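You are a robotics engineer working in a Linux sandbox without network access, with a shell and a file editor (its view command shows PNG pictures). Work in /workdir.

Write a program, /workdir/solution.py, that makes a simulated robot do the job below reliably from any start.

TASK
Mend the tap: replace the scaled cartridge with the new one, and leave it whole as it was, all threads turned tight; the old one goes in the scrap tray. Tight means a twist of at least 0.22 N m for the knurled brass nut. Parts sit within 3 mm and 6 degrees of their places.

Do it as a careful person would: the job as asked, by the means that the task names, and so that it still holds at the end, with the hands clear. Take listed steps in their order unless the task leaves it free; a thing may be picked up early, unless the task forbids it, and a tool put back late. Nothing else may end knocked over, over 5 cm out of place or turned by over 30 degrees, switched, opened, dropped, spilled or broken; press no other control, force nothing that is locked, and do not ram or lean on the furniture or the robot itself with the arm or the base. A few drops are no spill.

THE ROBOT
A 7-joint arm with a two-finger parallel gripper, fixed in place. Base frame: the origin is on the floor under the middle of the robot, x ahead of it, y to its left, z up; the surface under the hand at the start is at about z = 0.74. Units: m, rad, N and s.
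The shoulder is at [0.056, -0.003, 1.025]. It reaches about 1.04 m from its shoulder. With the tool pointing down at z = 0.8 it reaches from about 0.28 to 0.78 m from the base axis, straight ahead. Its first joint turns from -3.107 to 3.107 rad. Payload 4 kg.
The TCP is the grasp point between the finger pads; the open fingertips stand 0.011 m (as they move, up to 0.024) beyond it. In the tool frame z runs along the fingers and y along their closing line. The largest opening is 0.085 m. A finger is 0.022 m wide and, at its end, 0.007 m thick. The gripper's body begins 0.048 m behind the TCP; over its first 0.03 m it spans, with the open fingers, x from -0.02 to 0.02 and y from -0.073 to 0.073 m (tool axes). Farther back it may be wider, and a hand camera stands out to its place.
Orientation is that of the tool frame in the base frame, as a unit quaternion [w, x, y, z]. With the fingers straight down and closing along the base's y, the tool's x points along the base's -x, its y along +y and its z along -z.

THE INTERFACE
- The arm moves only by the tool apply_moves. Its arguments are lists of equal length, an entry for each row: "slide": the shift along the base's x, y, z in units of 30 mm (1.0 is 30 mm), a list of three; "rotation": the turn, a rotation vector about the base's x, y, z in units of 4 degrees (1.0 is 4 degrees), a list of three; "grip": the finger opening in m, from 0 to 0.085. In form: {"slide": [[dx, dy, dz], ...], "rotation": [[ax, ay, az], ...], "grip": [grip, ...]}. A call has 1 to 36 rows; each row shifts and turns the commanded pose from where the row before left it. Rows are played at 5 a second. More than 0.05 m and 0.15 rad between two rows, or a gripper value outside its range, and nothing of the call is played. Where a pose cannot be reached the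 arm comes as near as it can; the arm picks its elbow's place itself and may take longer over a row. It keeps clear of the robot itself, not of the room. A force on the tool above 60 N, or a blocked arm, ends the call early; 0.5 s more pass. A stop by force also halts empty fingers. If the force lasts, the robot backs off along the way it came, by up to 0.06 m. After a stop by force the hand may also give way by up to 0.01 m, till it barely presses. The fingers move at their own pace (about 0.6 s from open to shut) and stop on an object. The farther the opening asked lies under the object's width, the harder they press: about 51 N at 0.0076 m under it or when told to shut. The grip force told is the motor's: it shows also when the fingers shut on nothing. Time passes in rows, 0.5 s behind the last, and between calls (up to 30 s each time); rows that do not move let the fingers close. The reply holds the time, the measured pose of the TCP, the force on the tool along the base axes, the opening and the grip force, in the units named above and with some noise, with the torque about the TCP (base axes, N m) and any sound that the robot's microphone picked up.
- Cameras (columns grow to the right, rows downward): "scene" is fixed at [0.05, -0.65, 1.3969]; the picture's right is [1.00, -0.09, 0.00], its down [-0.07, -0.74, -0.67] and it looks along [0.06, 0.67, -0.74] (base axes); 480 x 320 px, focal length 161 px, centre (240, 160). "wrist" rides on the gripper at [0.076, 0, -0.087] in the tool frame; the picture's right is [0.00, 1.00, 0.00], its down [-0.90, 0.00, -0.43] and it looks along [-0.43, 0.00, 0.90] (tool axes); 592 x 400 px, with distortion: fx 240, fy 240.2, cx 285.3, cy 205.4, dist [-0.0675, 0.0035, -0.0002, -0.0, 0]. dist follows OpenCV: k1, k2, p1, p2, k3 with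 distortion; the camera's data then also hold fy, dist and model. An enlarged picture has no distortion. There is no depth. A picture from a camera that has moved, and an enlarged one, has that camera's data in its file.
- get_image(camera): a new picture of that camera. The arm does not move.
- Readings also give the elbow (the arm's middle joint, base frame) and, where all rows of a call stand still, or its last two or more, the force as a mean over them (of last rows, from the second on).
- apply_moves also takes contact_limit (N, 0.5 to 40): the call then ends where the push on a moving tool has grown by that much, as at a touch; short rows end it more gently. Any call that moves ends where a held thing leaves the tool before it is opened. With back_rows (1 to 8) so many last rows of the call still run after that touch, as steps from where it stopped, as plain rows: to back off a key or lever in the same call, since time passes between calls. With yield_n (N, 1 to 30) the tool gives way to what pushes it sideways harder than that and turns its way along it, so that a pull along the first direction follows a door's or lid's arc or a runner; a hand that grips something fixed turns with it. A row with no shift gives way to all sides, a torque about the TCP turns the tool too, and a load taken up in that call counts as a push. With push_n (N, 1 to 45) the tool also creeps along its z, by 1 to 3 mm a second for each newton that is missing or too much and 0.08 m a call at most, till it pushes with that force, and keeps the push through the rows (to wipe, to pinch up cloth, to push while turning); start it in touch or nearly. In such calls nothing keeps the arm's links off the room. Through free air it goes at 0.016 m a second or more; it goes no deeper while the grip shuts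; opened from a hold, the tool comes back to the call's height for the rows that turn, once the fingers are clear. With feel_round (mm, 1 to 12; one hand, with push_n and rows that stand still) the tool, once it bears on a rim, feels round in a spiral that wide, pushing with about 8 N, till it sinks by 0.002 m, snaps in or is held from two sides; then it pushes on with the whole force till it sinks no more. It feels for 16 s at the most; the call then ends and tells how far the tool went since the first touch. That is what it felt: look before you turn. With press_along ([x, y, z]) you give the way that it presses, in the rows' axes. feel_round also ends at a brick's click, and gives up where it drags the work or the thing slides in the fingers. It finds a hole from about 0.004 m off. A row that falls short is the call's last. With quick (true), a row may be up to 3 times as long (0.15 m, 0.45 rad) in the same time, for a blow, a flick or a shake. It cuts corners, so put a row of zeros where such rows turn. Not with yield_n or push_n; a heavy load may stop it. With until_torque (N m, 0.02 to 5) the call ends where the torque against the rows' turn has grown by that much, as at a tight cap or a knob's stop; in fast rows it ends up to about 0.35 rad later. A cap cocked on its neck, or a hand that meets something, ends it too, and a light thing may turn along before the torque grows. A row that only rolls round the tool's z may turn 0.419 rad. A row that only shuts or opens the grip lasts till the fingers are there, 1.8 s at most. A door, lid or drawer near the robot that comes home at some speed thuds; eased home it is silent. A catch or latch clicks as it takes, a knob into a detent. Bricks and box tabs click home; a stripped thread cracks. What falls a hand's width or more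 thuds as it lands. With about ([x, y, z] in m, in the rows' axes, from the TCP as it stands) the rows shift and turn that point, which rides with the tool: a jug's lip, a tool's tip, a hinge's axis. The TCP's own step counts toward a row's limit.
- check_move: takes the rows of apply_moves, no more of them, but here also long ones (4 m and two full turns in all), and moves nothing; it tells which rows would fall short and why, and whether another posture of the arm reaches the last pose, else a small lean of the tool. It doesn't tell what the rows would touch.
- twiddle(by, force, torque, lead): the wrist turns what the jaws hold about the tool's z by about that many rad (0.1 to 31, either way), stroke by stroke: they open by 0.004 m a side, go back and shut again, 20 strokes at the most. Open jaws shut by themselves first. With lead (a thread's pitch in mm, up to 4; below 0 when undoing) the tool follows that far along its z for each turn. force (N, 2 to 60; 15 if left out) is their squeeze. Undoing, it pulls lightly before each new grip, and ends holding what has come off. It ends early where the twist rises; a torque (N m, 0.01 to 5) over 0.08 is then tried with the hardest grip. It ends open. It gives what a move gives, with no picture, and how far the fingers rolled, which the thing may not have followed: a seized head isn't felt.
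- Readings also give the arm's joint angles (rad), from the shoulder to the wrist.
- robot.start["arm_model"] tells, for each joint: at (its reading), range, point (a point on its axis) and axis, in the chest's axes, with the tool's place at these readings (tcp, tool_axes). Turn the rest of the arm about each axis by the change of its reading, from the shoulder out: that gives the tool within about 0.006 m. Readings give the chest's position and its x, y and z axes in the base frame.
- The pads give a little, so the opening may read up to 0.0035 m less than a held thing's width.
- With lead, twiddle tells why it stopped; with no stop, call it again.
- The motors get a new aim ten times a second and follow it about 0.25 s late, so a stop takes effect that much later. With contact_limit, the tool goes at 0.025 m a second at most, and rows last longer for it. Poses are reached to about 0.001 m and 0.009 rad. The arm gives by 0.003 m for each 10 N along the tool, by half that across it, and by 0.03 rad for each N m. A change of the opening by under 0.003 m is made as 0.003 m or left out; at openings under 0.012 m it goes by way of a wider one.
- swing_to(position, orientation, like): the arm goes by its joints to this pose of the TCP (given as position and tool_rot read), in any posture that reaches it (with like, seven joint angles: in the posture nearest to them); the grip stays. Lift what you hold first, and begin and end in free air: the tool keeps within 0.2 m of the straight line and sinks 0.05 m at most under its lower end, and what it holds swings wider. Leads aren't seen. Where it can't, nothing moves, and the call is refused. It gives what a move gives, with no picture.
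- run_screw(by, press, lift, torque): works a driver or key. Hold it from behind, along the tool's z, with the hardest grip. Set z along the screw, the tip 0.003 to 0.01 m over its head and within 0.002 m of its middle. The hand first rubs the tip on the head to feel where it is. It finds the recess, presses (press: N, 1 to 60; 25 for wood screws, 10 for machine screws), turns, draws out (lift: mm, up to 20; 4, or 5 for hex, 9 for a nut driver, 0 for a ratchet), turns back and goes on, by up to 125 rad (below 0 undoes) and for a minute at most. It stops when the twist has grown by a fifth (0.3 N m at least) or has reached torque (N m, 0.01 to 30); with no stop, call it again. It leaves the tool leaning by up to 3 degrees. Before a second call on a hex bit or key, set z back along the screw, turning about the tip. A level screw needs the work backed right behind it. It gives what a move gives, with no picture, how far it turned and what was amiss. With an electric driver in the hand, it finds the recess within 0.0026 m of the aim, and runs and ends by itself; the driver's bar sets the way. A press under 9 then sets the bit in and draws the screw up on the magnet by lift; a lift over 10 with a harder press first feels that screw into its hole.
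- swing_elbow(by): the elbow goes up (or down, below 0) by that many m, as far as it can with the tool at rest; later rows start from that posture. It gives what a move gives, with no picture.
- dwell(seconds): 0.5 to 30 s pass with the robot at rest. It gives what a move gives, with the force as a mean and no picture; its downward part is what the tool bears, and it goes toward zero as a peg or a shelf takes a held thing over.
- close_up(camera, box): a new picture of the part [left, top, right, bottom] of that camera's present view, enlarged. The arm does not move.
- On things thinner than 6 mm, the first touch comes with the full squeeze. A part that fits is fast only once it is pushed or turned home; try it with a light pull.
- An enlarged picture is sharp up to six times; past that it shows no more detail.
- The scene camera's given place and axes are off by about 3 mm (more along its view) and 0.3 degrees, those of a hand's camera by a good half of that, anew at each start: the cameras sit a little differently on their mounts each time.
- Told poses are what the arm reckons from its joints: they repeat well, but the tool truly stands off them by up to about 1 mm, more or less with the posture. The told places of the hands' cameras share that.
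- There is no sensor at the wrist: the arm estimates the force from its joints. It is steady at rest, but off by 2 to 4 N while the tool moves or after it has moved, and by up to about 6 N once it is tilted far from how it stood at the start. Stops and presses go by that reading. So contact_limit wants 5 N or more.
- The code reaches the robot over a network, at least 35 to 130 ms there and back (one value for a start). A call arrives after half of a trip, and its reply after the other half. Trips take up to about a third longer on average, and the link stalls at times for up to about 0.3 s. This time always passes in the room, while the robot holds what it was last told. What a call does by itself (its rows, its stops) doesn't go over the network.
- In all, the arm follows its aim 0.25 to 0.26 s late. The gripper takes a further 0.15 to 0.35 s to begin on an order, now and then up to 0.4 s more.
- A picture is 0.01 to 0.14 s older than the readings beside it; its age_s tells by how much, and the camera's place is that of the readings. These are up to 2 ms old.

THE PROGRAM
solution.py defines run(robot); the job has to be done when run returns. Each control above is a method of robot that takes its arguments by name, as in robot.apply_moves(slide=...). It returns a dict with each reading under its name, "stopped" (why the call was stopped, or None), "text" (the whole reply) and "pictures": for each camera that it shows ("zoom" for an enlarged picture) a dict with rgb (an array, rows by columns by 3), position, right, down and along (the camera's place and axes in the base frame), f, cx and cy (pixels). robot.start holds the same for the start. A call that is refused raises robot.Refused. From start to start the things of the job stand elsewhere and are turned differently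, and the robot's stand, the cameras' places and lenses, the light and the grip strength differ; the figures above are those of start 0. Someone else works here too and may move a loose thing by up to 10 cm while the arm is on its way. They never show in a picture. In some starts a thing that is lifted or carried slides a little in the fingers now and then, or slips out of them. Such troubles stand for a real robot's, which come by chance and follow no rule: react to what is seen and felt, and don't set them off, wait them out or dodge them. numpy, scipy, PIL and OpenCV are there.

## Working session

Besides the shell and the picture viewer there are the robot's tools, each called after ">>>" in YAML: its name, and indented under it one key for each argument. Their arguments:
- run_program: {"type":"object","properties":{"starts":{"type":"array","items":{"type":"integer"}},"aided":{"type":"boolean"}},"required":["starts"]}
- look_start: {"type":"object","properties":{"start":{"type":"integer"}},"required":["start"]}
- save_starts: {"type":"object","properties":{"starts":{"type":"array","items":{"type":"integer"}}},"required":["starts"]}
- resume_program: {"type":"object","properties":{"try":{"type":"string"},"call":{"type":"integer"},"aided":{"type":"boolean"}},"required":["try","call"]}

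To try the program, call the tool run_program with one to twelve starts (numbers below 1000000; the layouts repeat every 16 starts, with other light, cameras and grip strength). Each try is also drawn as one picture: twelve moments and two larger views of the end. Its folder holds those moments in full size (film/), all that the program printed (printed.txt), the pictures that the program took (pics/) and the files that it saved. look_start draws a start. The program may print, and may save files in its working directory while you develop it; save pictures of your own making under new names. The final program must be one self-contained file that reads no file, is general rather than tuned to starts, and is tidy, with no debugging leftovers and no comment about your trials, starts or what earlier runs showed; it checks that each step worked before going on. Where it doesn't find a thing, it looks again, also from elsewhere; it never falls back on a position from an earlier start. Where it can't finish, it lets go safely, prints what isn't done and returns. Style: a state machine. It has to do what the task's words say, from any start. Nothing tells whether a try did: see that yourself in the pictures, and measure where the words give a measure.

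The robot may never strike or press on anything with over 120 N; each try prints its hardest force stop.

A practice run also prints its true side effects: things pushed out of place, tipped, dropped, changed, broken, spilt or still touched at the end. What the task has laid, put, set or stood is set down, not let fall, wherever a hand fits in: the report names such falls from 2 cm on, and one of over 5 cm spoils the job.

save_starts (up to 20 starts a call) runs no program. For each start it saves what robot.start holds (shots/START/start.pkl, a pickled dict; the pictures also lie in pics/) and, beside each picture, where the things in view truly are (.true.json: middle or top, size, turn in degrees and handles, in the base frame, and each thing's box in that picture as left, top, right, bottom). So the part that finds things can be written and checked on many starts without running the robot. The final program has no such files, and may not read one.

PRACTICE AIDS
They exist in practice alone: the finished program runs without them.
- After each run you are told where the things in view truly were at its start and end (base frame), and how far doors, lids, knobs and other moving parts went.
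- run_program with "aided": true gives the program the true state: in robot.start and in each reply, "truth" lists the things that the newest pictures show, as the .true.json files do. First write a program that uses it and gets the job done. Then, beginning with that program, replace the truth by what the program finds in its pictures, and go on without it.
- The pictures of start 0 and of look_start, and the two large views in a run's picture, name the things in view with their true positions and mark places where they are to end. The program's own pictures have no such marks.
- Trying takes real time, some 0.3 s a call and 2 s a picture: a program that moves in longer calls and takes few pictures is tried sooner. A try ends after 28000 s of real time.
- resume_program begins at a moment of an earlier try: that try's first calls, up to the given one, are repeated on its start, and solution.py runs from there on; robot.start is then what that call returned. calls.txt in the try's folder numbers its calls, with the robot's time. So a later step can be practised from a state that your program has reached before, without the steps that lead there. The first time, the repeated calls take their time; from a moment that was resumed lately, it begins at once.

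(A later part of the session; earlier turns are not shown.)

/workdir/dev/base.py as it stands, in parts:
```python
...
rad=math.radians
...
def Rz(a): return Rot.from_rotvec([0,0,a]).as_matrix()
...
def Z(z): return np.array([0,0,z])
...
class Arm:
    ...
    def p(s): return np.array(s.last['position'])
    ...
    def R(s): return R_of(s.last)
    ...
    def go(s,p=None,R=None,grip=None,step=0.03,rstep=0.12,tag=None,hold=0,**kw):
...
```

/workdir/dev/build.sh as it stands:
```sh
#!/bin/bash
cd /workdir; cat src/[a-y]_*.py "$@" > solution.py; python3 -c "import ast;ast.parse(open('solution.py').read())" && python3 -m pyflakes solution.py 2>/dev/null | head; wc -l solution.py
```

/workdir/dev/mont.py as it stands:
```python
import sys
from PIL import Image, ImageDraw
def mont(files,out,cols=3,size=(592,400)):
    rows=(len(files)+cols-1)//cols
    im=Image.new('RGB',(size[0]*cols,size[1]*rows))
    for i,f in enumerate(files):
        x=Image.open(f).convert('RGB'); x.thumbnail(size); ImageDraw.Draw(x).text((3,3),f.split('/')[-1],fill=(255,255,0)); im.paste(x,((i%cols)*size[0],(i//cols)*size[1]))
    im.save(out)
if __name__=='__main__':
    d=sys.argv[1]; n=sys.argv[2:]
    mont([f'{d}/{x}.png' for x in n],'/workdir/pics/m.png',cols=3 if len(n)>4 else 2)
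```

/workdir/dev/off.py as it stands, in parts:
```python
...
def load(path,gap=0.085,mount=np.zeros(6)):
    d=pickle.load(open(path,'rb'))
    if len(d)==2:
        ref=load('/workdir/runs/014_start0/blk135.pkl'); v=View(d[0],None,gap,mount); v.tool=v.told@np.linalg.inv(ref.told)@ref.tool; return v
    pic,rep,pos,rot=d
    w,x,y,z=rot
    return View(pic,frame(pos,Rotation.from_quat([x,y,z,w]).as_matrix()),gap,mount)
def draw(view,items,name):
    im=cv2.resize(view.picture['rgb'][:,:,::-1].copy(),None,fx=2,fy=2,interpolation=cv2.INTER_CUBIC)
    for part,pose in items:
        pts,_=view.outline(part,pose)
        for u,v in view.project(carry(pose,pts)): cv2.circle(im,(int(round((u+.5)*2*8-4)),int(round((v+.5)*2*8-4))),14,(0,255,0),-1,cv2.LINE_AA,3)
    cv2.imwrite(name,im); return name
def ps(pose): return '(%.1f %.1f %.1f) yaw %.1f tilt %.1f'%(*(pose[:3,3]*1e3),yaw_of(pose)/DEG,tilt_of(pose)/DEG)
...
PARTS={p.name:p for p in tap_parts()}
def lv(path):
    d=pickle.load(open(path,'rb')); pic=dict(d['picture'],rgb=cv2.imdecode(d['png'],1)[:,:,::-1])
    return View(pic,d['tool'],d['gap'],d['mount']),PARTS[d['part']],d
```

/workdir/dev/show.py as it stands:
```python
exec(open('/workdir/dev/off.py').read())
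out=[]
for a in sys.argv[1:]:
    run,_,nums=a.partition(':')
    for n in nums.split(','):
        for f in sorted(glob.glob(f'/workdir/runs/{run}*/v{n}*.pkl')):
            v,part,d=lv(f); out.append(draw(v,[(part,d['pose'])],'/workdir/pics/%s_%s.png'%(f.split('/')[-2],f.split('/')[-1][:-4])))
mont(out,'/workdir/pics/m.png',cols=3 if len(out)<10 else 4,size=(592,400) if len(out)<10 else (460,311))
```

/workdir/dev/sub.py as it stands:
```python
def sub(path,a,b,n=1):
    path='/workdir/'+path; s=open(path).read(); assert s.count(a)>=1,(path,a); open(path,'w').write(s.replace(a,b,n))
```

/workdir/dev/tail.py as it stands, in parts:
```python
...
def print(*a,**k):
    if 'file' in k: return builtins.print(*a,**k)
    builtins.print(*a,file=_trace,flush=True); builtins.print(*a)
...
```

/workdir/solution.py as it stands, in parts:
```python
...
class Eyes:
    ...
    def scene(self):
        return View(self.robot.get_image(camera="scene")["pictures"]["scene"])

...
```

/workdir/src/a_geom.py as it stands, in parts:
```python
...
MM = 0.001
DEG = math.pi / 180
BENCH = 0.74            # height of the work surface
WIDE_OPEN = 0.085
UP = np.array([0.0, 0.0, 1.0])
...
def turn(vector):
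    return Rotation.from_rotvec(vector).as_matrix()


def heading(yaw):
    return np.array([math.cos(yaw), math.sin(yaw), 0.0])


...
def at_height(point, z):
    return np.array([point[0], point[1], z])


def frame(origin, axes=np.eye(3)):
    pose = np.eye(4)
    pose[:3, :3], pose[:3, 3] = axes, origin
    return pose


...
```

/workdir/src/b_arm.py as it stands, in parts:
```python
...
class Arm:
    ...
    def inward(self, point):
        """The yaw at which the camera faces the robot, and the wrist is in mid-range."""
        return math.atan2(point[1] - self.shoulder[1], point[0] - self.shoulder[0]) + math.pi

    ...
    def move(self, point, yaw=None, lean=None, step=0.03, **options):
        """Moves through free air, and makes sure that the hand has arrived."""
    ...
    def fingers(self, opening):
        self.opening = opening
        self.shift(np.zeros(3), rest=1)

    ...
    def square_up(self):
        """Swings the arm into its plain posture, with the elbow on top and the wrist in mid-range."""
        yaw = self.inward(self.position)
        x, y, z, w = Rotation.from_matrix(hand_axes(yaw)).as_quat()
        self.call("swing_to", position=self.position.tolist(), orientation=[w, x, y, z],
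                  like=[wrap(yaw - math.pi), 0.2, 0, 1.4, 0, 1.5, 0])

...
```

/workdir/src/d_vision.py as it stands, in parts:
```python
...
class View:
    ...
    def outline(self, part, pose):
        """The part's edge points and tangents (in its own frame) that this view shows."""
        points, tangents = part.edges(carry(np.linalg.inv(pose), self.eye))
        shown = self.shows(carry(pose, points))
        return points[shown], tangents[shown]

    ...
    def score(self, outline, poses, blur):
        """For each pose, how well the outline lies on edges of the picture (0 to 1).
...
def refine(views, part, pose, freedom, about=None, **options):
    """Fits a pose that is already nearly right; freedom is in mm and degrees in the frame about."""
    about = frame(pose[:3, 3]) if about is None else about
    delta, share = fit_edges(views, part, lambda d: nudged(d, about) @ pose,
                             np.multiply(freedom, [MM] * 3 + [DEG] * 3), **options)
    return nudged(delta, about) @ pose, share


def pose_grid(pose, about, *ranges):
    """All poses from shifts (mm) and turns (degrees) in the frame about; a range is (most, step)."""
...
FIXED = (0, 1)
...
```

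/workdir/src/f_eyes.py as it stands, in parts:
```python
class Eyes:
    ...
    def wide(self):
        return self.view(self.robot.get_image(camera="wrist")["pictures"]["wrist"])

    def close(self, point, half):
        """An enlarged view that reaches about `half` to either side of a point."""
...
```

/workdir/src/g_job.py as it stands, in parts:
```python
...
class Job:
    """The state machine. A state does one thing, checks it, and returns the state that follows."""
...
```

```bash
cd /workdir && sed -n '/^3[0-9] /p;/^4[0-7] /p' runs/022_start18/log.txt | cut -c1-200; echo; sed -n '/^2[89] /p;/^3[0-9] /p;/^4[0-9] /p' runs/022_start17/log.txt | cut -c1-200; python3 dev/show.py 022_start18:02,03,04 022_start15:04,05,06 022_start17:11,12,13
```

```text
30 apply_moves  d 0.0 0.0 4.0 p 447.4 -518.1 896.3 F 0.5 -0.4 -9.4 M 0.21 -0.24 0.3 g 46.8 j3 0.66
31 apply_moves  d 0.0 0.0 4.0 p 447.4 -518.2 896.3 F 0.2 0.3 -16.7 M 0.25 -0.17 0.4 g 46.8 j3 0.66
32 apply_moves  d 0.0 0.0 4.0 p 446.8 -518.1 907.7 F 1.4 -0.8 -1.4 M -0.06 -0.16 0.37 g 46.8 j3 0.66 heard: pop
33 apply_moves  d -0.2 -0.5 17.0 p 446.8 -518.4 924.7 F 1.5 -0.5 -2.6 M -0.16 0.01 0.24 g 46.8 j3 0.68
35 apply_moves  d 0.0 -0.3 6.0 p 446.6 -518.5 930.8 F 1.4 0.2 -1.8 M -0.21 0.0 0.17 g 46.8 j3 0.68
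36 apply_moves  d 11.3 169.2 0.0 p 458.1 -349.5 931.4 F 1.1 -0.6 -2.0 M -0.05 0.03 0.19 g 46.8 j3 0.71
37 apply_moves  d 0.0 0.0 -122.1 p 457.9 -350.0 807.9 F 1.9 0.9 -2.2 M -0.22 0.1 0.17 g 46.8 j3 0.78
39 apply_moves  d -0.1 0.2 -21.9 p 457.7 -349.4 787.2 F 1.2 0.9 -1.1 M -0.14 0.1 0.23 g 46.8 j3 0.80
40 apply_moves {'contact_limit': 6} d 0.0 0.0 -25.0 p 457.6 -349.4 767.1 F -0.2 1.5 -0.6 M -0.27 -0.13 0.26 g 46.8 j3 0.79 stopped in row 13: the force on the tool changed by as much as was asked; the
41 apply_moves  d -0.4 -0.4 0.0 p 457.8 -349.5 767.2 F -0.2 0.5 -0.6 M -0.22 -0.21 0.33 g 46.8 j3 0.79
42 apply_moves  d 0.2 -0.1 165.2 p 457.4 -349.9 931.8 F 1.3 -1.2 -2.7 M -0.03 -0.03 0.22 g 46.8 j3 0.69
43 apply_moves  d -205.2 -125.7 -0.0 p 252.2 -476.3 931.3 F 0.4 0.4 -2.2 M -0.11 0.04 0.18 g 46.8 j3 0.81
44 apply_moves  d 0.0 0.0 -123.0 p 252.4 -476.4 808.5 F 1.4 0.3 -2.8 M -0.37 0.07 0.25 g 46.8 j3 0.87
46 apply_moves  d -0.1 -0.2 -22.9 p 251.8 -476.5 785.2 F 1.0 1.3 -1.2 M -0.25 0.04 0.12 g 46.8 j3 0.86
47 apply_moves {'contact_limit': 6} d 0.0 0.0 -25.0 p 252.6 -476.5 766.9 F -0.2 2.3 -0.7 M -0.26 -0.14 0.23 g 46.8 j3 0.86 stopped in row 13: the force on the tool changed by as much as was asked; the

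28 apply_moves  d 0.0 0.0 4.0 p 552.8 -482.1 895.5 F 4.1 -1.3 -4.2 M 0.06 -0.01 -0.16 g 46.8 j3 0.93
29 apply_moves  d 0.0 0.0 4.0 p 552.8 -482.1 895.5 F 5.5 -3.2 -9.3 M 0.12 -0.04 -0.18 g 46.8 j3 0.93
30 apply_moves  d 0.0 0.0 4.0 p 552.9 -482.1 895.6 F 6.3 -4.6 -14.6 M 0.14 -0.01 -0.16 g 46.8 j3 0.93
31 apply_moves  d 0.0 0.0 4.0 p 552.9 -482.1 895.6 F 7.6 -6.3 -19.7 M 0.18 -0.03 -0.19 g 46.8 j3 0.93
32 apply_moves  d 0.0 0.0 4.0 p 552.9 -482.2 895.7 F 8.6 -7.9 -24.9 M 0.23 0.0 -0.16 g 46.8 j3 0.93
33 apply_moves  d 0.0 0.0 4.0 p 553.4 -484.2 922.8 F 1.4 -0.4 1.1 M -0.06 0.29 -0.08 g 38.0 j3 0.95 heard: pop stopped in row 3: the held thing left the tool; the commanded pose is now the measured on
34 apply_moves  d 0.0 0.0 0.0 p 553.6 -484.1 922.8 F 1.5 -0.5 1.4 M -0.06 0.28 -0.06 g 38.0 j3 0.95
35 apply_moves  d 0.0 0.0 0.0 p 553.5 -483.9 922.4 F 0.9 0.1 0.6 M -0.07 0.28 -0.08 g 72.7 j3 0.95
36 apply_moves  d 0.1 0.3 7.0 p 553.1 -484.3 929.6 F 0.7 -0.4 0.3 M 0.07 0.1 -0.16 g 72.7 j3 0.96
37 apply_moves  d -65.3 63.4 0.0 p 488.1 -420.4 930.3 F 1.5 -0.6 0.9 M 0.15 0.22 -0.04 g 72.7 j3 1.16
38 apply_moves  d 0.0 0.0 0.0 p 488.0 -420.6 929.8 F 1.5 -0.5 1.1 M 0.13 0.17 0.07 g 72.7 j3 1.16
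39 apply_moves  d 64.5 -62.0 0.0 p 552.4 -482.3 929.3 F 0.7 -0.4 1.8 M 0.14 0.19 -0.16 g 72.7 j3 0.93
40 apply_moves {'contact_limit': 12} d 0.0 0.0 -34.5 p 552.5 -482.1 895.0 F 3.5 -0.2 1.4 M 0.13 0.39 -0.19 g 72.7 j3 0.87
41 apply_moves  d 0.0 0.0 0.0 p 552.6 -482.2 895.3 F 2.4 -0.3 1.8 M 0.17 0.46 -0.06 g 46.4 j3 0.87
42 apply_moves  d 0.0 0.0 4.0 p 551.9 -482.4 898.6 F 3.1 0.5 -1.6 M 0.01 0.27 -0.31 g 46.4 j3 0.87
43 apply_moves  d 0.0 0.0 4.0 p 552.4 -482.5 903.3 F 1.3 0.6 -0.1 M 0.07 0.1 -0.25 g 46.4 j3 0.88
44 apply_moves  d -0.3 0.0 20.7 p 552.1 -482.0 924.6 F 0.4 0.8 1.6 M 0.08 0.18 -0.29 g 46.4 j3 0.90
46 apply_moves  d -3.9 182.3 0.0 p 547.4 -300.7 924.2 F 2.5 -1.1 0.8 M 0.17 0.55 -0.21 g 46.4 j3 0.98
47 apply_moves  d 0.0 0.0 -124.3 p 547.4 -300.7 799.1 F 3.0 -0.6 -1.6 M 0.02 0.31 -0.28 g 46.4 j3 0.95
49 apply_moves  d 0.0 0.0 -23.0 p 548.3 -300.2 777.1 F 3.2 -2.8 1.1 M 0.26 0.6 0.07 g 46.4 j3 0.93
```

View /workdir/pics/m.png

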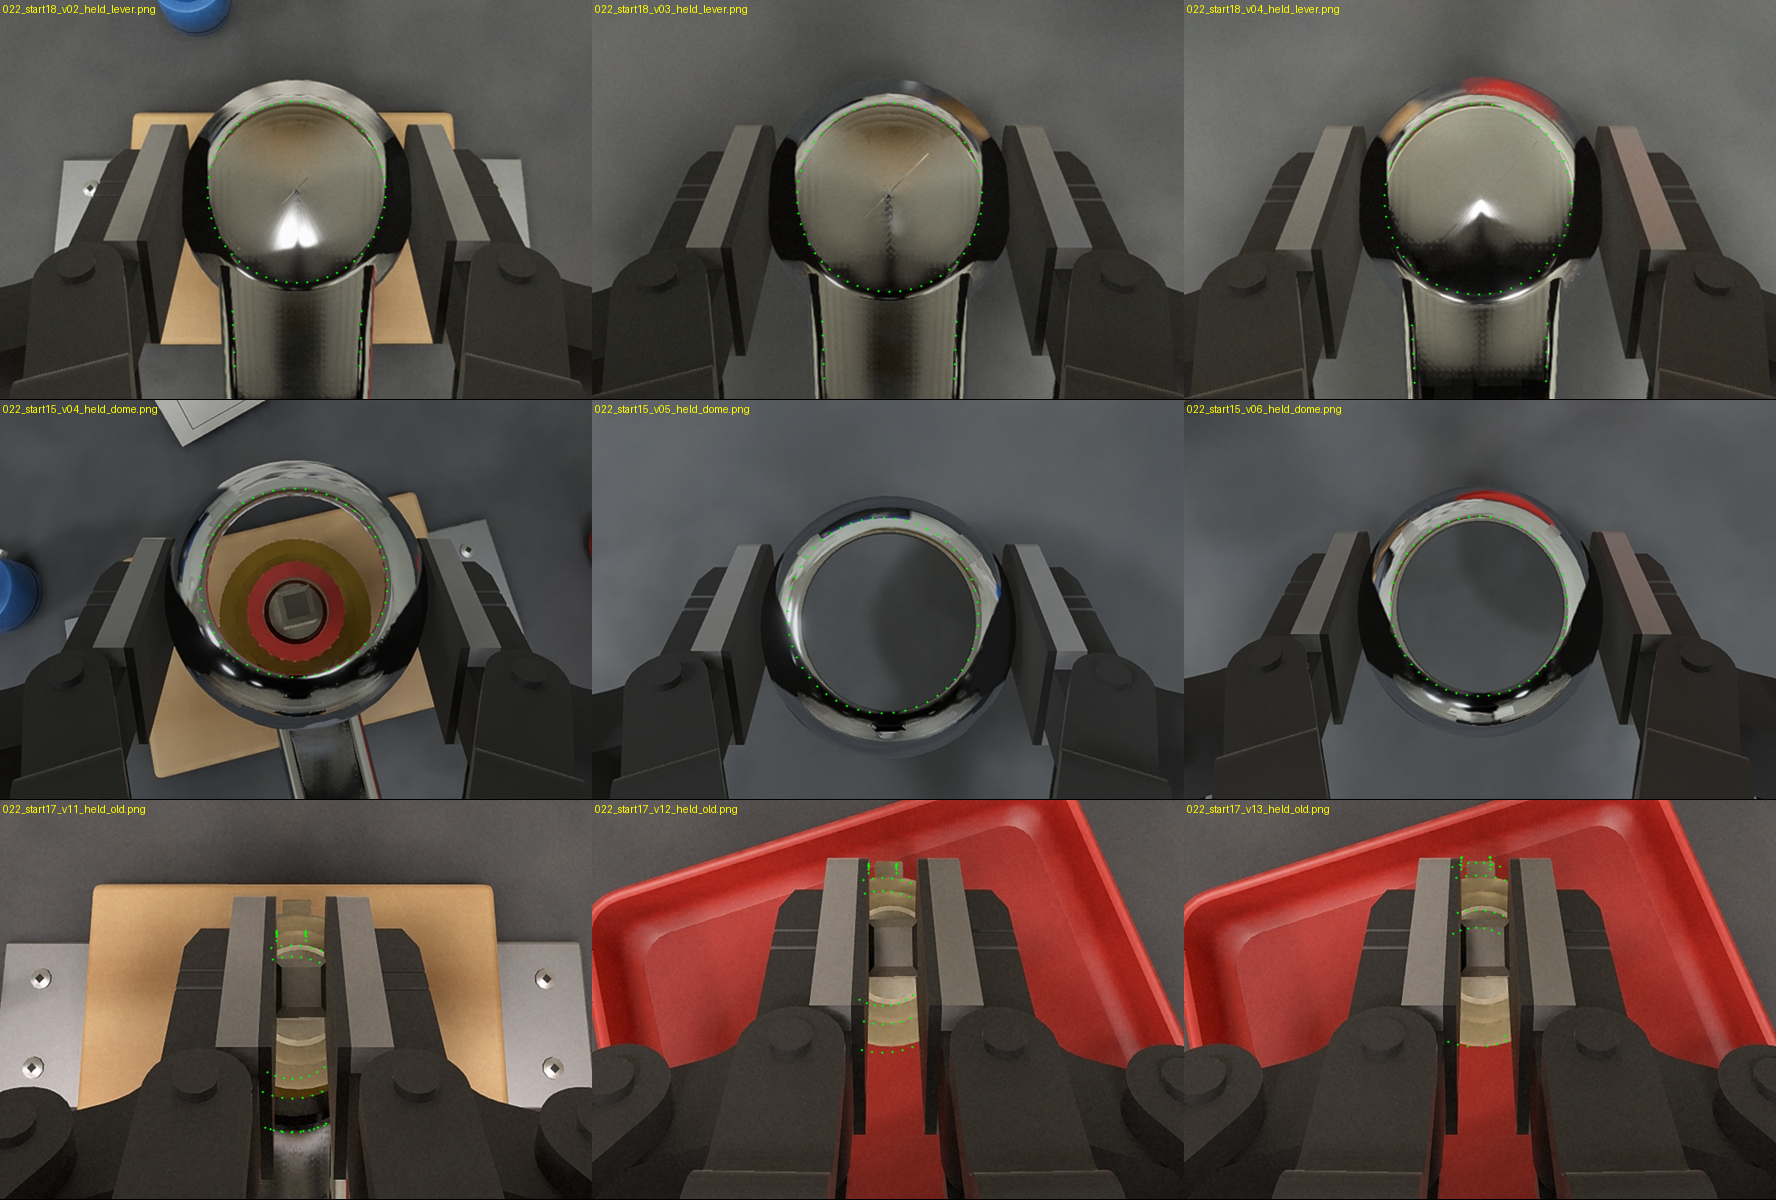

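```bash
cd /workdir && cat > dev/e6.py <<'EOF'
def shoot(job,robot,names,tag):
    arm,eyes=job.arm,job.eyes
    r=robot.get_image(camera='scene'); T=[t for t in r['truth'] if any(n in t['name'] for n in names)]
    if not T: T=[t for t in robot.get_image(camera='wrist')['truth'] if any(n in t['name'] for n in names)]
    t=T[0]; print(t); c=np.array(t['centre'])
    for k,(sw,h,back) in enumerate(((0,0.185,0.076),(90,0.185,0.0),(-90,0.185,0.0),(0,0.11,0.03))):
        yaw=arm.inward(c)+sw*DEG
        arm.move(at_height(arm.position,BENCH+0.185)); arm.move(at_height(c+heading(yaw)*back,BENCH+0.185),yaw,0.0); arm.move(at_height(arm.position,BENCH+h))
        for kind,v in (('w',eyes.wide()),('c',eyes.close(c,0.07))):
            pickle.dump(dict(picture={a:b for a,b in v.picture.items() if a!='rgb'},png=cv2.imencode('.png',np.ascontiguousarray(v.picture['rgb'][:,:,::-1]))[1],tool=v.tool,gap=v.gap,mount=eyes.mount,part=tag,truth=[t],pose=np.eye(4)),open('%s%d.pkl'%(kind,k),'wb'))
def run(robot):
    import types
    pics=robot.get_image(camera='wrist')['pictures']
    robot.start['pictures']=pics
    robot.start.setdefault('arm_model',pickle.load(open('/workdir/shots/0/start.pkl','rb'))['arm_model'] if False else MODEL)
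    job=Job(robot); job.arm.shoulder=np.array([0.06,0,1.025])
    job.arm.fingers(WIDE_OPEN); job.arm.move(at_height(job.arm.position,BENCH+0.25)); job.arm.square_up()
    job.eyes.mount=np.array(MOUNT[:3]+[0,0,0])*MM+np.array([0,0,0]+MOUNT[3:])*DEG
    shoot(job,robot,NAMES,TAG)
EOF
python3 - <<'EOF'
import pickle
m=pickle.load(open('/workdir/shots/0/start.pkl','rb'))['arm_model']
open('/workdir/dev/modelconst.py','w').write('import pickle\nMODEL=%r\n'%m)
EOF
grep -h mount runs/017_start2/printed.txt runs/020_start7/printed.txt runs/020_start1/printed.txt runs/022_start1/trace.txt runs/022_start12/trace.txt | cut -c1-140
echo "NAMES=['lever'];TAG='lever';MOUNT=[-1.3,0.3,0,-0.07,0.24,-0.12]" > dev/cfg.py; dev/build.sh dev/modelconst.py dev/cfg.py dev/e6.py
```

```text
    tap (453.3 -522.5 740.0) y135.2 t0.0 mount [-1.3  0.3 -0. ] [-0.07  0.24 -0.12] tray (272.0 -650.0 744.0) y45.0 t0.0
    tap (417.2 -416.6 740.0) y134.8 t0.0 mount [0.3 2.9 1.1] [0.19 0.12 0.07] tray (236.4 -542.6 744.0) y45.0 t0.0
    tap (557.9 -489.1 740.0) y135.3 t0.0 mount [0.8 0.9 0.9] [-0.04  0.28 -0.38] tray (378.4 -616.5 744.0) y45.0 t0.0
    tap (558.0 -488.9 740.0) y134.8 t0.0 mount [2.  0.1 1.1] [-0.17 -0.03  0.08] tray (376.9 -614.0 744.0) y45.0 t0.0
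    tap (452.2 -381.6 740.0) y134.9 t0.0 mount [0.6 1.  1.7] [0.12 0.02 0.26] tray (272.0 -507.1 744.0) y45.0 t0.0
1310 solution.py
```

>>> resume_program:
  try: "017_start2"
  call: 42
  aided: true

```text
start 2: the program ran to its end; ended at 89 s after 25 calls; force stops 0; side effects: none; picture: runs/023_start2/film.png
truly, at the start (base frame, m): new cartridge middle [0.564, -0.567, 0.779], turned 133.0 degrees; chrome dome middle [0.453, -0.523, 0.848], turned -135.0 degrees; tap lever middle [0.429, -0.5, 0.886], turned -135.0 degrees; scrap tray top [0.264, -0.653, 0.744], turned -135.0 degrees
truly, at the end (base frame, m): new cartridge middle [0.564, -0.567, 0.779], turned 133.0 degrees; chrome dome middle [0.453, -0.523, 0.848], turned -135.0 degrees; tap lever middle [0.464, -0.338, 0.759], turned -31.0 degrees; scrap tray top [0.264, -0.653, 0.744], turned -135.0 degrees; scrap tray middle [0.264, -0.653, 0.755], turned -135.0 degrees
{'name': 'tap lever', 'centre': [0.464, -0.338, 0.759], 'size': [0.047, 0.113, 0.033], 'yaw': -31.0, 'tilt': 116, 'foot_top_z': [0.728, 0.791]}
```

```bash
cd /workdir && echo "NAMES=['lever'];TAG='lever';MOUNT=[0.3,2.9,1.1,0.19,0.12,0.07]" > dev/cfg.py; dev/build.sh dev/modelconst.py dev/cfg.py dev/e6.py
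```

```text
1310 solution.py
```

>>> resume_program:
  try: "020_start7"
  call: 36
  aided: true

```text
start 7: the program ran to its end; ended at 89 s after 25 calls; force stops 0; side effects: none; picture: runs/024_start7/film.png
truly, at the start (base frame, m): new cartridge middle [0.298, -0.328, 0.779], turned -179.0 degrees; chrome dome middle [0.417, -0.417, 0.848], turned -135.0 degrees; tap lever middle [0.394, -0.394, 0.886], turned -135.0 degrees; scrap tray top [0.229, -0.547, 0.744], turned -135.0 degrees
truly, at the end (base frame, m): new cartridge middle [0.298, -0.328, 0.779], turned -179.0 degrees; red limit ring middle [0.417, -0.417, 0.863], turned -142.0 degrees; chrome dome middle [0.417, -0.417, 0.848], turned -135.0 degrees; tap lever middle [0.516, -0.23, 0.752], turned -51.0 degrees; scaled cartridge middle [0.418, -0.418, 0.847], turned -135.0 degrees; scrap tray top [0.229, -0.547, 0.744], turned -135.0 degrees; scrap tray middle [0.229, -0.547, 0.755], turned -135.0 degrees
{'name': 'tap lever', 'centre': [0.516, -0.23, 0.752], 'size': [0.047, 0.113, 0.033], 'yaw': -51.0, 'tilt': 175, 'foot_top_z': [0.731, 0.773]}
```

```bash
cd /workdir && echo "NAMES=['dome'];TAG='dome';MOUNT=[0.8,0.9,0.9,-0.04,0.28,-0.38]" > dev/cfg.py; dev/build.sh dev/modelconst.py dev/cfg.py dev/e6.py
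```

```text
1310 solution.py
```

>>> resume_program:
  try: "020_start1"
  call: 53
  aided: true

```text
start 1: the program crashed; ended at 88 s after 6 calls; force stops 0; side effects: none; picture: runs/025_start1/film.png
truly, at the start (base frame, m): new cartridge middle [0.668, -0.373, 0.779], turned 155.0 degrees; chrome dome middle [0.559, -0.488, 0.848], turned -135.0 degrees; tap lever middle [0.535, -0.464, 0.886], turned -135.0 degrees; scrap tray top [0.37, -0.617, 0.744], turned -135.0 degrees
truly, at the end (base frame, m): 
Traceback (most recent call last):
  File "solution.py", line 1310, in run
    shoot(job,robot,NAMES,TAG)
    ~~~~~^^^^^^^^^^^^^^^^^^^^^
  File "solution.py", line 1296, in shoot
    t=T[0]; print(t); c=np.array(t['centre'])
      ~^^^
IndexError: list index out of range
```

```bash
cd /workdir && echo "NAMES=['new'];TAG='new cartridge';MOUNT=[2,0.1,1.1,-0.17,-0.03,0.08]" > dev/cfg.py; dev/build.sh dev/modelconst.py dev/cfg.py dev/e6.py
```

```text
1310 solution.py
```

>>> resume_program:
  try: "022_start1"
  call: 141
  aided: true

```text
start 1: the program crashed; ended at 370 s after 4 calls; force stops 0; side effects: none; picture: runs/026_start1/film.png
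truly, at the start (base frame, m): new cartridge middle [0.668, -0.373, 0.779], turned 155.0 degrees; chrome dome middle [0.559, -0.488, 0.848], turned -135.0 degrees; tap lever middle [0.535, -0.464, 0.886], turned -135.0 degrees; scrap tray top [0.37, -0.617, 0.744], turned -135.0 degrees
truly, at the end (base frame, m): new cartridge middle [0.639, -0.401, 0.76], turned 131.0 degrees; knurled brass nut middle [0.266, -0.51, 0.749], turned 8.0 degrees; chrome dome middle [0.375, -0.447, 0.759], turned -146.0 degrees; tap lever middle [0.523, -0.284, 0.757], turned -122.0 degrees; scaled cartridge middle [0.372, -0.621, 0.783], turned -154.0 degrees; scrap tray top [0.37, -0.617, 0.744], turned -135.0 degrees; leaflet middle [0.658, -0.722, 0.873], turned -146.0 degrees
Traceback (most recent call last):
  File "solution.py", line 1308, in run
    job.arm.fingers(WIDE_OPEN); job.arm.move(at_height(job.arm.position,BENCH+0.25)); job.arm.square_up()
                                                                                      ~~~~~~~~~~~~~~~~~^^
  File "solution.py", line 219, in square_up
    self.call("swing_to", position=self.position.tolist(), orientation=[w, x, y, z],
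    ~~~~~~~~~^^^^^^^^^^^^^^^^^^^^^^^^^^^^^^^^^^^^^^^^^^^^^^^^^^^^^^^^^^^^^^^^^^^^^^^
  File "solution.py", line 145, in call
    self.take(getattr(self.robot, control)(**arguments))
              ~~~~~~~~~~~~~~~~~~~~~~~~~~~~^^^^^^^^^^^^^
Refused: it found no way there; nothing moved
```

```bash
cd /workdir && python3 - <<'EOF'
exec(open('/workdir/dev/sub.py').read())
sub('dev/e6.py','''    r=robot.get_image(camera='scene'); T=[t for t in r['truth'] if any(n in t['name'] for n in names)]
    if not T: T=[t for t in robot.get_image(camera='wrist')['truth'] if any(n in t['name'] for n in names)]
''','''    p=np.array(WHERE); arm.move(at_height(p+heading(arm.inward(p))*0.076,BENCH+0.2),arm.inward(p),0.0)
    T=[t for t in robot.get_image(camera='wrist')['truth'] if any(n in t['name'] for n in names)]
''')
sub('dev/e6.py','job.arm.move(at_height(job.arm.position,BENCH+0.25)); job.arm.square_up()','job.arm.move(at_height(job.arm.position,BENCH+0.2)); job.arm.move(np.array([0.4,-0.35,0.96]),2.3,0.0); job.arm.square_up()')
EOF
echo "NAMES=['dome'];TAG='dome';MOUNT=[0.8,0.9,0.9,-0.04,0.28,-0.38];WHERE=[0.667,-0.32,0.74]" > dev/cfg.py; dev/build.sh dev/modelconst.py dev/cfg.py dev/e6.py; ls runs | tail -4
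```

```text
1310 solution.py
023_start2
024_start7
025_start1
026_start1
```

>>> resume_program:
  try: "020_start1"
  call: 53
  aided: true

```text
start 1: the program crashed; ended at 92 s after 7 calls; force stops 0; side effects: none; picture: runs/027_start1/film.png
truly, at the start (base frame, m): new cartridge middle [0.668, -0.373, 0.779], turned 155.0 degrees; chrome dome middle [0.559, -0.488, 0.848], turned -135.0 degrees; tap lever middle [0.535, -0.464, 0.886], turned -135.0 degrees; scrap tray top [0.37, -0.617, 0.744], turned -135.0 degrees
truly, at the end (base frame, m): 
Traceback (most recent call last):
  File "solution.py", line 1310, in run
    shoot(job,robot,NAMES,TAG)
    ~~~~~^^^^^^^^^^^^^^^^^^^^^
  File "solution.py", line 1296, in shoot
    t=T[0]; print(t); c=np.array(t['centre'])
      ~^^^
IndexError: list index out of range
```

```bash
cd /workdir && echo "NAMES=['new'];TAG='new cartridge';MOUNT=[2,0.1,1.1,-0.17,-0.03,0.08];WHERE=[0.639,-0.401,0.74]" > dev/cfg.py; dev/build.sh dev/modelconst.py dev/cfg.py dev/e6.py
```

```text
1310 solution.py
```

>>> resume_program:
  try: "022_start1"
  call: 141
  aided: true

```text
start 1: the program ran to its end; ended at 397 s after 27 calls; force stops 0; side effects: none; picture: runs/028_start1/film.png
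truly, at the start (base frame, m): new cartridge middle [0.668, -0.373, 0.779], turned 155.0 degrees; chrome dome middle [0.559, -0.488, 0.848], turned -135.0 degrees; tap lever middle [0.535, -0.464, 0.886], turned -135.0 degrees; scrap tray top [0.37, -0.617, 0.744], turned -135.0 degrees
truly, at the end (base frame, m): new cartridge middle [0.639, -0.401, 0.76], turned 131.0 degrees; red limit ring middle [0.392, -0.317, 0.745], turned -134.0 degrees; knurled brass nut middle [0.266, -0.51, 0.749], turned 8.0 degrees; chrome dome middle [0.375, -0.447, 0.759], turned -146.0 degrees; tap lever middle [0.523, -0.284, 0.757], turned -122.0 degrees; scaled cartridge middle [0.372, -0.621, 0.783], turned -154.0 degrees; scrap tray top [0.37, -0.617, 0.744], turned -135.0 degrees; leaflet middle [0.658, -0.722, 0.873], turned -146.0 degrees; scrap tray middle [0.37, -0.617, 0.755], turned -135.0 degrees
{'name': 'new cartridge', 'centre': [0.639, -0.401, 0.76], 'size': [0.035, 0.038, 0.078], 'yaw': 131.0, 'tilt': 83, 'foot_top_z': [0.737, 0.784]}
```

```bash
cd /workdir && ls runs/027_start1/pics; cat > dev/m4.py <<'EOF'
exec(open('/workdir/dev/off.py').read())
out=[]
for run in sys.argv[1:]:
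    for k in range(4):
        f=f'/workdir/runs/{run}/c{k}.pkl'
        if os.path.exists(f):
            v,part,d=lv(f); n=f'/workdir/pics/{run}_c{k}.png'; cv2.imwrite(n,v.picture['rgb'][:,:,::-1]); out.append(n)
out+=sorted(glob.glob('/workdir/runs/027_start1/pics/*wrist.png'))[-1:]
mont(out,'/workdir/pics/m.png',cols=4,size=(480,324))
EOF
python3 dev/m4.py 023_start2 024_start7 028_start1
```

```text
068_wrist.json
068_wrist.png
076_wrist.json
076_wrist.png
```

View /workdir/pics/m.png

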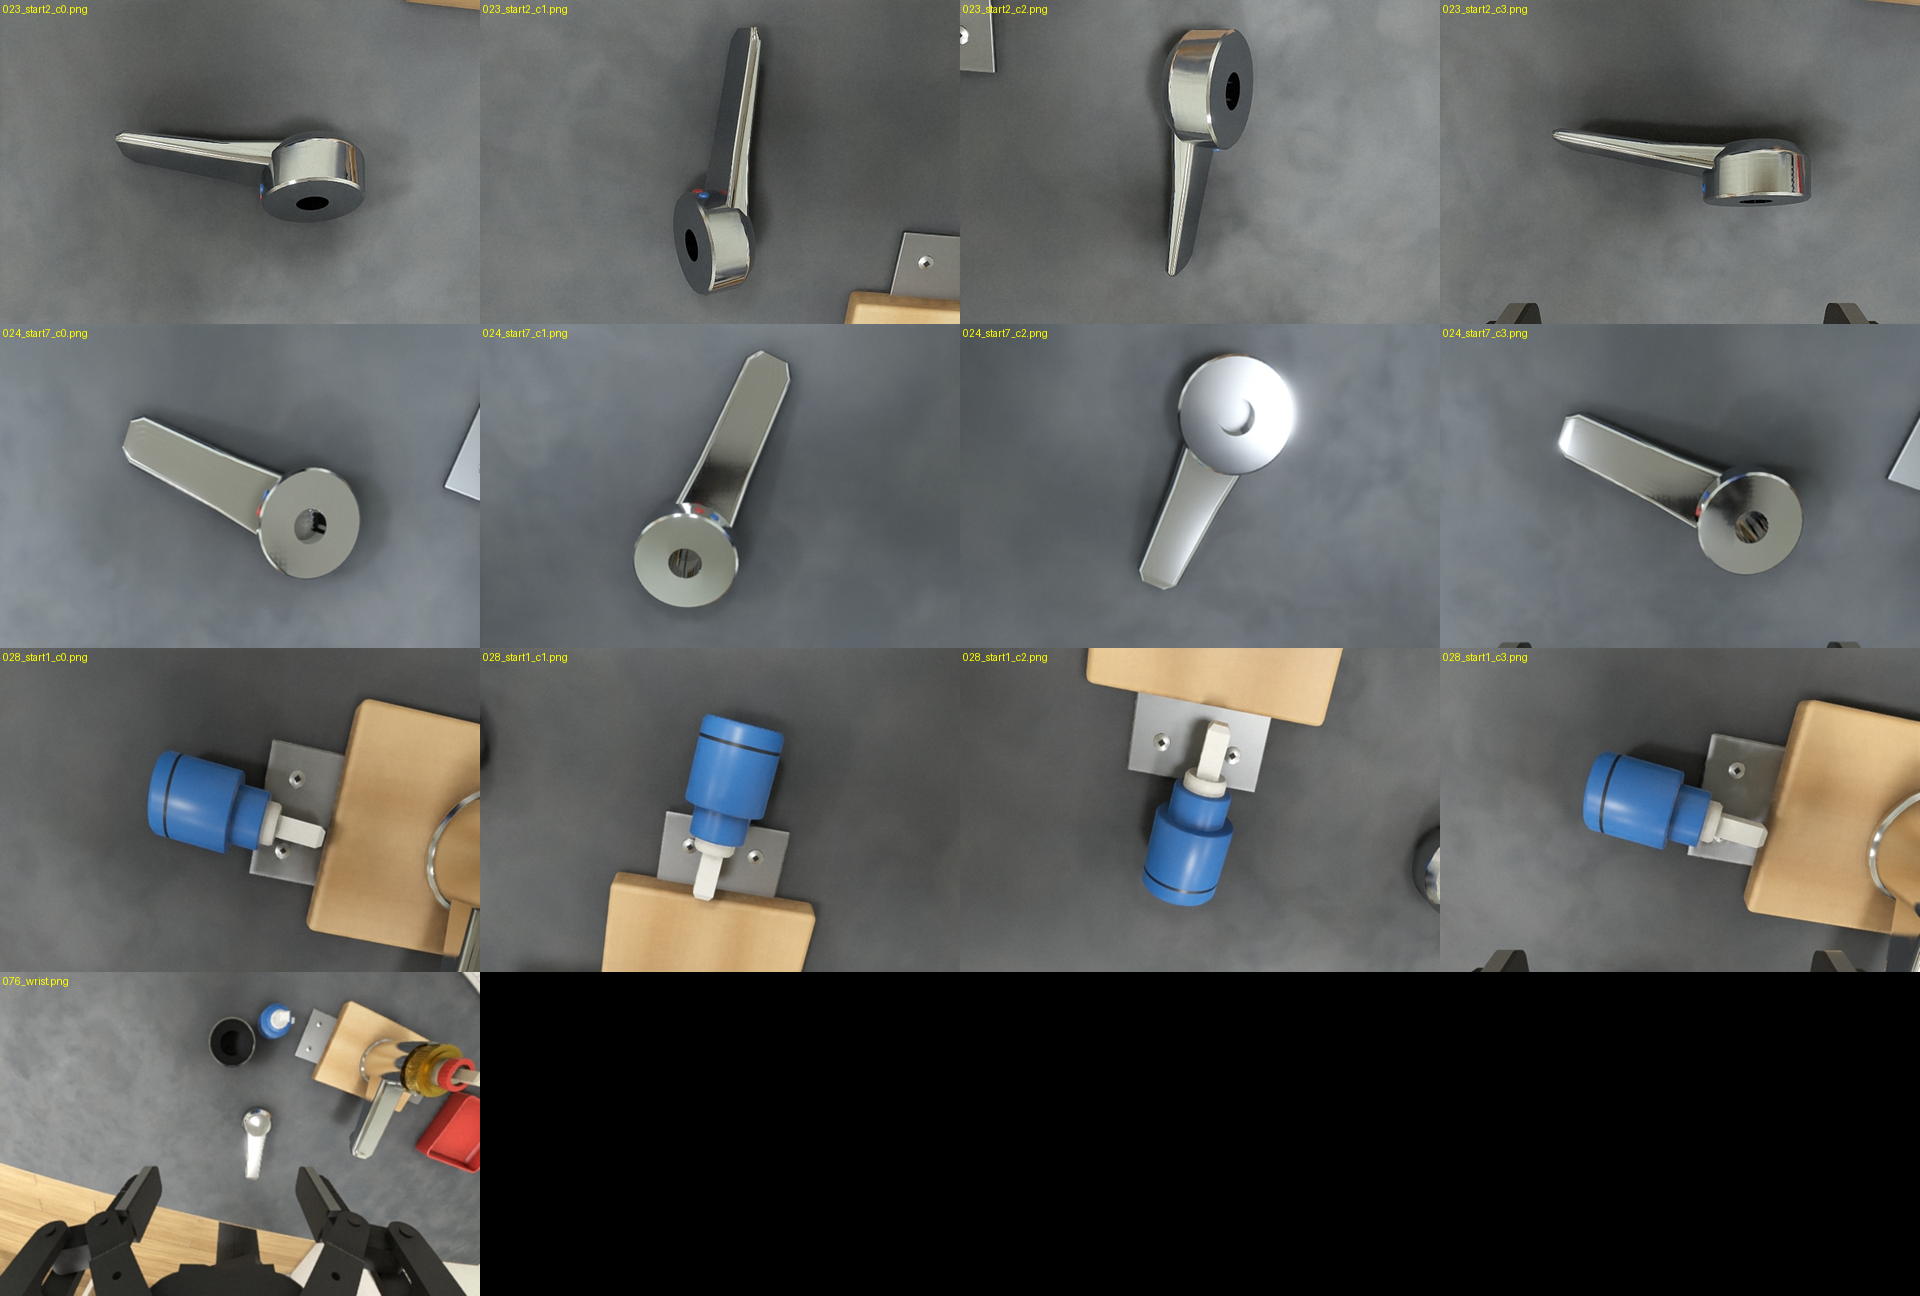

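```bash
cd /workdir && cat > dev/e7.py <<'EOF'
def axes(az,tilt,spin):
    # fingers point along azimuth az, tilt from the vertical; spin 0 = camera on top
    return Rz(az+math.pi)@Rot.from_rotvec([0,tilt,0]).as_matrix()@Rz(spin)@np.diag([-1.,1,-1])
def run(robot):
    a=Arm(robot); P=np.array([0.69,-0.22,0.95]); az=rad(-20)
    a.go([0.45,-0.25,1.1],axes(az,0,0)); a.go(P,axes(az,rad(30),0))
    r=robot.check_move(slide=[[0,0,-3],[10,0,0],[-10,0,0]],rotation=[[0,0,0]]*3,grip=[0.05]*3); print(r)
    r=robot.check_move(slide=[[0,0,-3]],rotation=[[0,0,0]],grip=[0.05]); print(r)
    cur=(30,0)
    for tilt,spin,g in ((60,0,50),(70,0,50),(80,0,50),(90,0,50),(70,45,50),(45,90,10),(60,90,10),(75,90,10),(60,90,35),(45,90,70),(60,120,10),(45,135,10),(60,150,10),(35,170,50),(45,170,50),(60,170,50),(80,170,50)):
        a.grip=g*1e-3
        for s in (0.25,0.5,0.75,1): a.go(P,axes(az,rad(cur[0]+s*(tilt-cur[0])),rad(cur[1]+s*(spin-cur[1]))))
        cur=(tilt,spin)
        a.go(P-Z(0.09)); a.go(P-Z(0.215),step=0.004,contact_limit=6)
        d=a.R.T@np.array([0,0,-1.])
        print(tilt,spin,g,'d',np.round(d,3).tolist(),'h %.1f'%((a.p[2]-0.74)*1e3),'M',a.last['moment'],'F',a.last['ft_force'],'J',np.round(a.last['joint angles'][2:],1).tolist(),(a.last['stopped'] or '')[:20])
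        a.go(P,axes(az,rad(tilt),rad(spin)))
EOF
cat dev/base.py dev/e7.py > solution.py; python3 -c "
import json,glob
for f in glob.glob('shots/0/pics/*scene.true.json'):
    d=json.load(open(f)); d=d if isinstance(d,list) else d.get('things',d)
    for t in d: print(t['name'],t.get('centre'),t.get('size'))"
```

```text
new cartridge [0.323, -0.442, 0.779] [0.035, 0.038, 0.078]
chrome dome [0.453, -0.452, 0.848] [0.054, 0.054, 0.039]
tap lever [0.429, -0.429, 0.886] [0.047, 0.113, 0.033]
scrap tray None [0.126, 0.096]
```

>>> run_program:
  starts: [0]
  aided: true

```text
start 0: the program ran to its end; ended at 226 s after 123 calls; force stops 0; side effects: none; picture: runs/029_start0/film.png
truly, at the start (base frame, m): new cartridge middle [0.323, -0.442, 0.779], turned 59.0 degrees; chrome dome middle [0.453, -0.452, 0.848], turned -135.0 degrees; tap lever middle [0.429, -0.429, 0.886], turned -135.0 degrees; scrap tray top [0.264, -0.582, 0.744], turned -135.0 degrees
truly, at the end (base frame, m): new cartridge middle [0.323, -0.442, 0.779], turned 59.0 degrees; chrome dome middle [0.453, -0.452, 0.848], turned -135.0 degrees; tap lever middle [0.429, -0.429, 0.886], turned -135.0 degrees; scrap tray top [0.264, -0.582, 0.744], turned -135.0 degrees; plumbing tool box lid middle [1.044, -0.351, 0.907], turned to -0.0 degrees (shut 0.0, open 105.0)
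truly, parts that move: plumbing tool box lid turns from 0 (shut) to 105 (open) degrees: -0 at the start, -0 to -0 on the way, -0 at the end
.0], 'pivot': [1.123, -0.424, 0.864], 'now': -0.0, 'shut_open': [0.0, 105.0]}, {'name': 'plumbing tool box', 'centre': [1.045, -0.352, 0.801], 'size': [0.4, 0.208, 0.123], 'yaw': -133.0, 'tilt': 0, 'foot_top_z': [0.74, 0.863]}], 'pictures': {}}
60 0 50 d [-0.869, -0.002, 0.494] h 19.9 M [-0.01, -0.15, 0.12] F [1.7, -1.4, 0.1] J [0.2, 2.0, 0.0, -1.0, -0.2] stopped in row 29: t
70 0 50 d [-0.94, -0.002, 0.342] h 21.1 M [-0.11, 0.15, 0.26] F [1.5, -1.2, 1.5] J [0.2, 2.0, -0.0, -1.3, -0.2] stopped in row 28: t
80 0 50 d [-0.985, -0.0, 0.174] h 37.5 M [-0.43, -0.02, -0.38] F [4.0, 1.7, -0.1] J [0.1, 2.0, -0.1, -1.5, -0.1] stopped in row 23: t
90 0 50 d [-1.0, -0.002, 0.004] h 52.7 M [-0.47, -0.21, 0.5] F [2.2, -3.6, -1.3] J [0.1, 1.9, -0.1, -1.7, -0.1] stopped in row 19: t
70 45 50 d [-0.662, -0.666, 0.344] h 36.3 M [-0.34, -0.08, -0.37] F [3.3, 0.6, -0.8] J [0.4, 2.0, -0.0, -1.2, 0.4] stopped in row 24: t
45 90 10 d [0.002, -0.705, 0.709] h 24.8 M [-0.34, 0.22, -0.17] F [1.4, 0.5, 0.2] J [0.5, 1.9, 0.5, -0.5, 0.8] stopped in row 27: t
60 90 10 d [-0.001, -0.867, 0.498] h 23.6 M [-0.5, -0.3, -0.15] F [1.2, 1.2, -1.0] J [0.6, 2.0, 0.2, -1.0, 0.9] stopped in row 27: t
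75 90 10 d [-0.001, -0.965, 0.263] h 43.9 M [-0.24, -0.09, -0.03] F [3.3, -0.3, -1.3] J [0.6, 2.0, -0.1, -1.3, 0.9] stopped in row 22: t
60 90 35 d [-0.001, -0.867, 0.498] h 32.6 M [-0.19, 0.3, -0.08] F [3.4, -0.2, 4.0] J [0.7, 2.0, 0.2, -1.0, 0.9] stopped in row 25: t
45 90 70 d [0.002, -0.706, 0.708] h 40.1 M [-0.26, 0.0, -0.31] F [1.4, 0.9, -0.2] J [0.6, 1.9, 0.6, -0.5, 0.7] stopped in row 23: t
60 120 10 d [0.431, -0.75, 0.501] h 24.9 M [-0.09, 0.15, 0.21] F [2.2, -1.0, 0.7] J [0.8, 2.0, 0.2, -1.0, 1.2] stopped in row 27: t
45 135 10 d [0.502, -0.498, 0.707] h 27.7 M [-0.25, -0.14, -0.05] F [1.1, 0.0, -0.8] J [-0.6, 1.8, 2.5, 0.6, 0.1] stopped in row 26: t
60 150 10 d [0.745, -0.435, 0.505] h 27.7 M [-0.24, 0.01, -0.13] F [1.6, 0.3, -0.3] J [-0.6, 2.0, 2.9, 1.0, 0.2] stopped in row 26: t
35 170 50 d [0.563, -0.094, 0.821] h 26.2 M [-0.31, -0.03, -0.15] F [0.2, 1.2, 0.1] J [-0.2, 1.7, 2.1, 0.1, 1.0] stopped in row 27: t
45 170 50 d [0.697, -0.119, 0.707] h 26.1 M [-0.13, 0.1, 0.16] F [0.8, -1.4, -0.7] J [-0.6, 1.8, 2.5, 0.6, 0.7] stopped in row 26: t
60 170 50 d [0.851, -0.147, 0.504] h 33.2 M [-0.31, -0.3, 0.13] F [0.8, -1.6, -2.3] J [-0.7, 2.0, 2.9, 1.0, 0.5] stopped in row 24: t
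80 170 50 d [0.969, -0.165, 0.186] h 191.2 M [-0.28, -0.23, 0.21] F [4.6, -1.7, -2.3] J [-0.9, 2.1, 3.1, 1.3, 0.7]
```

```bash
cd /workdir && head -2 runs/029_start0/printed.txt | cut -c1-900; cat > dev/m5.py <<'EOF'
exec(open('/workdir/dev/off.py').read())
L=replace(PARTS['lever'],circles=[(23.3,0),(6.7,0)],lines=[],barrels=[(23.5,1,13)],profile=[(0,-1,23.5),(14,-1,23.5),(21.8,-1,17.8)])
for run,tilt in (('023_start2',116),('024_start7',175)):
    vs=[lv(f'/workdir/runs/{run}/c{k}.pkl') for k in range(4)]; t=vs[0][2]['truth'][0]; vs=[v[0] for v in vs]
    best=[]
    c=np.array(t['centre'])
    for ax in ([1,0,0],[-1,0,0]):
      for yaw in range(0,360,10):
        R=turn(UP*yaw*DEG)@turn(np.array(ax)*tilt*DEG); p=frame(c-R@np.array([33,0,16.5])*MM,R)
        ps_=pose_grid(p,frame(p[:3,3]),(6,2),(6,2),(4,2),FIXED,FIXED,FIXED)
        s=sum(v.score(v.outline(L,p),ps_,1.0) for v in vs); best.append((s.max(),ps_[s.argmax()]))
    p=max(best,key=lambda b:b[0])[1]
    p,sh=refine(vs,L,p,[3,3,3,8,8,8],windows=(2,1.5,1,0.6,0.4)); print(run,ps(p),sh,p[:3,0])
    np.save(f'/workdir/dev/pose_{run}.npy',p)
    mont([draw(v,[(L,p)],f'/workdir/pics/{run}_d{k}.png') for k,v in enumerate(vs)],f'/workdir/pics/m_{run}.png',cols=4,size=(400,270))
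EOF
python3 dev/m5.py; python3 -c "
import cv2,numpy as np
cv2.imwrite('pics/m.png',np.vstack([cv2.imread('pics/m_023_start2.png'),cv2.imread('pics/m_024_start7.png')]))"
```

```text
{'stopped': None, 'text': 'would fall short: row 2, 3 (row 2: joint 4 at its end (1 is at the shoulder); short by 0.075 m and 0.0 rad; another posture of the arm reaches the last pose)', 'would fall short': 'row 2, 3 (row 2: joint 4 at its end (1 is at the shoulder); short by 0.075 m and 0.0 rad; another posture of the arm reaches the last pose)', 'truth': [{'name': 'new cartridge', 'centre': [0.323, -0.442, 0.779], 'size': [0.035, 0.038, 0.078], 'yaw': 59.0, 'tilt': 0, 'foot_top_z': [0.74, 0.818]}, {'name': 'chrome dome', 'centre': [0.453, -0.452, 0.848], 'size': [0.054, 0.054, 0.039], 'yaw': -135.0, 'tilt': 0, 'foot_top_z': [0.828, 0.867]}, {'name': 'tap lever', 'centre': [0.429, -0.429, 0.886], 'size': [0.047, 0.113, 0.033], 'yaw': -135.0, 'tilt': 0, 'foot_top_z': [0.87, 0.903]}, {'name': 'scrap tray', 'top': [0.264, -0.582, 0.744], 'size': [0.126, 0.096], 'yaw': -135.0}, {'name': 'pl
{'stopped': None, 'text': 'every row is in reach', 'every row is in reach': '', 'truth': [{'name': 'new cartridge', 'centre': [0.323, -0.442, 0.779], 'size': [0.035, 0.038, 0.078], 'yaw': 59.0, 'tilt': 0, 'foot_top_z': [0.74, 0.818]}, {'name': 'chrome dome', 'centre': [0.453, -0.452, 0.848], 'size': [0.054, 0.054, 0.039], 'yaw': -135.0, 'tilt': 0, 'foot_top_z': [0.828, 0.867]}, {'name': 'tap lever', 'centre': [0.429, -0.429, 0.886], 'size': [0.047, 0.113, 0.033], 'yaw': -135.0, 'tilt': 0, 'foot_top_z': [0.87, 0.903]}, {'name': 'scrap tray', 'top': [0.264, -0.582, 0.744], 'size': [0.126, 0.096], 'yaw': -135.0}, {'name': 'plumbing tool box lid', 'centre': [1.044, -0.351, 0.907], 'handles': [[0.967, -0.279, 0.87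]], 'moves': 'turns', 'axis': [0.68, 0.73, 0.0], 'pivot': [1.123, -0.424, 0.864], 'now': -0.0, 'shut_open': [0.0, 105.0]}, {'name': 'plumbing tool box', 'centre': [1.045, -0.352, 0.8
023_start2 (433.1 -354.8 768.0) yaw 52.9 tilt 115.5 0.6396396396396397 [ 0.60141177  0.79491871 -0.0800508 ]
024_start7 (489.0 -251.2 765.2) yaw 27.9 tilt 172.6 0.5135135135135135 [0.87837865 0.4651219  0.1100571 ]
```

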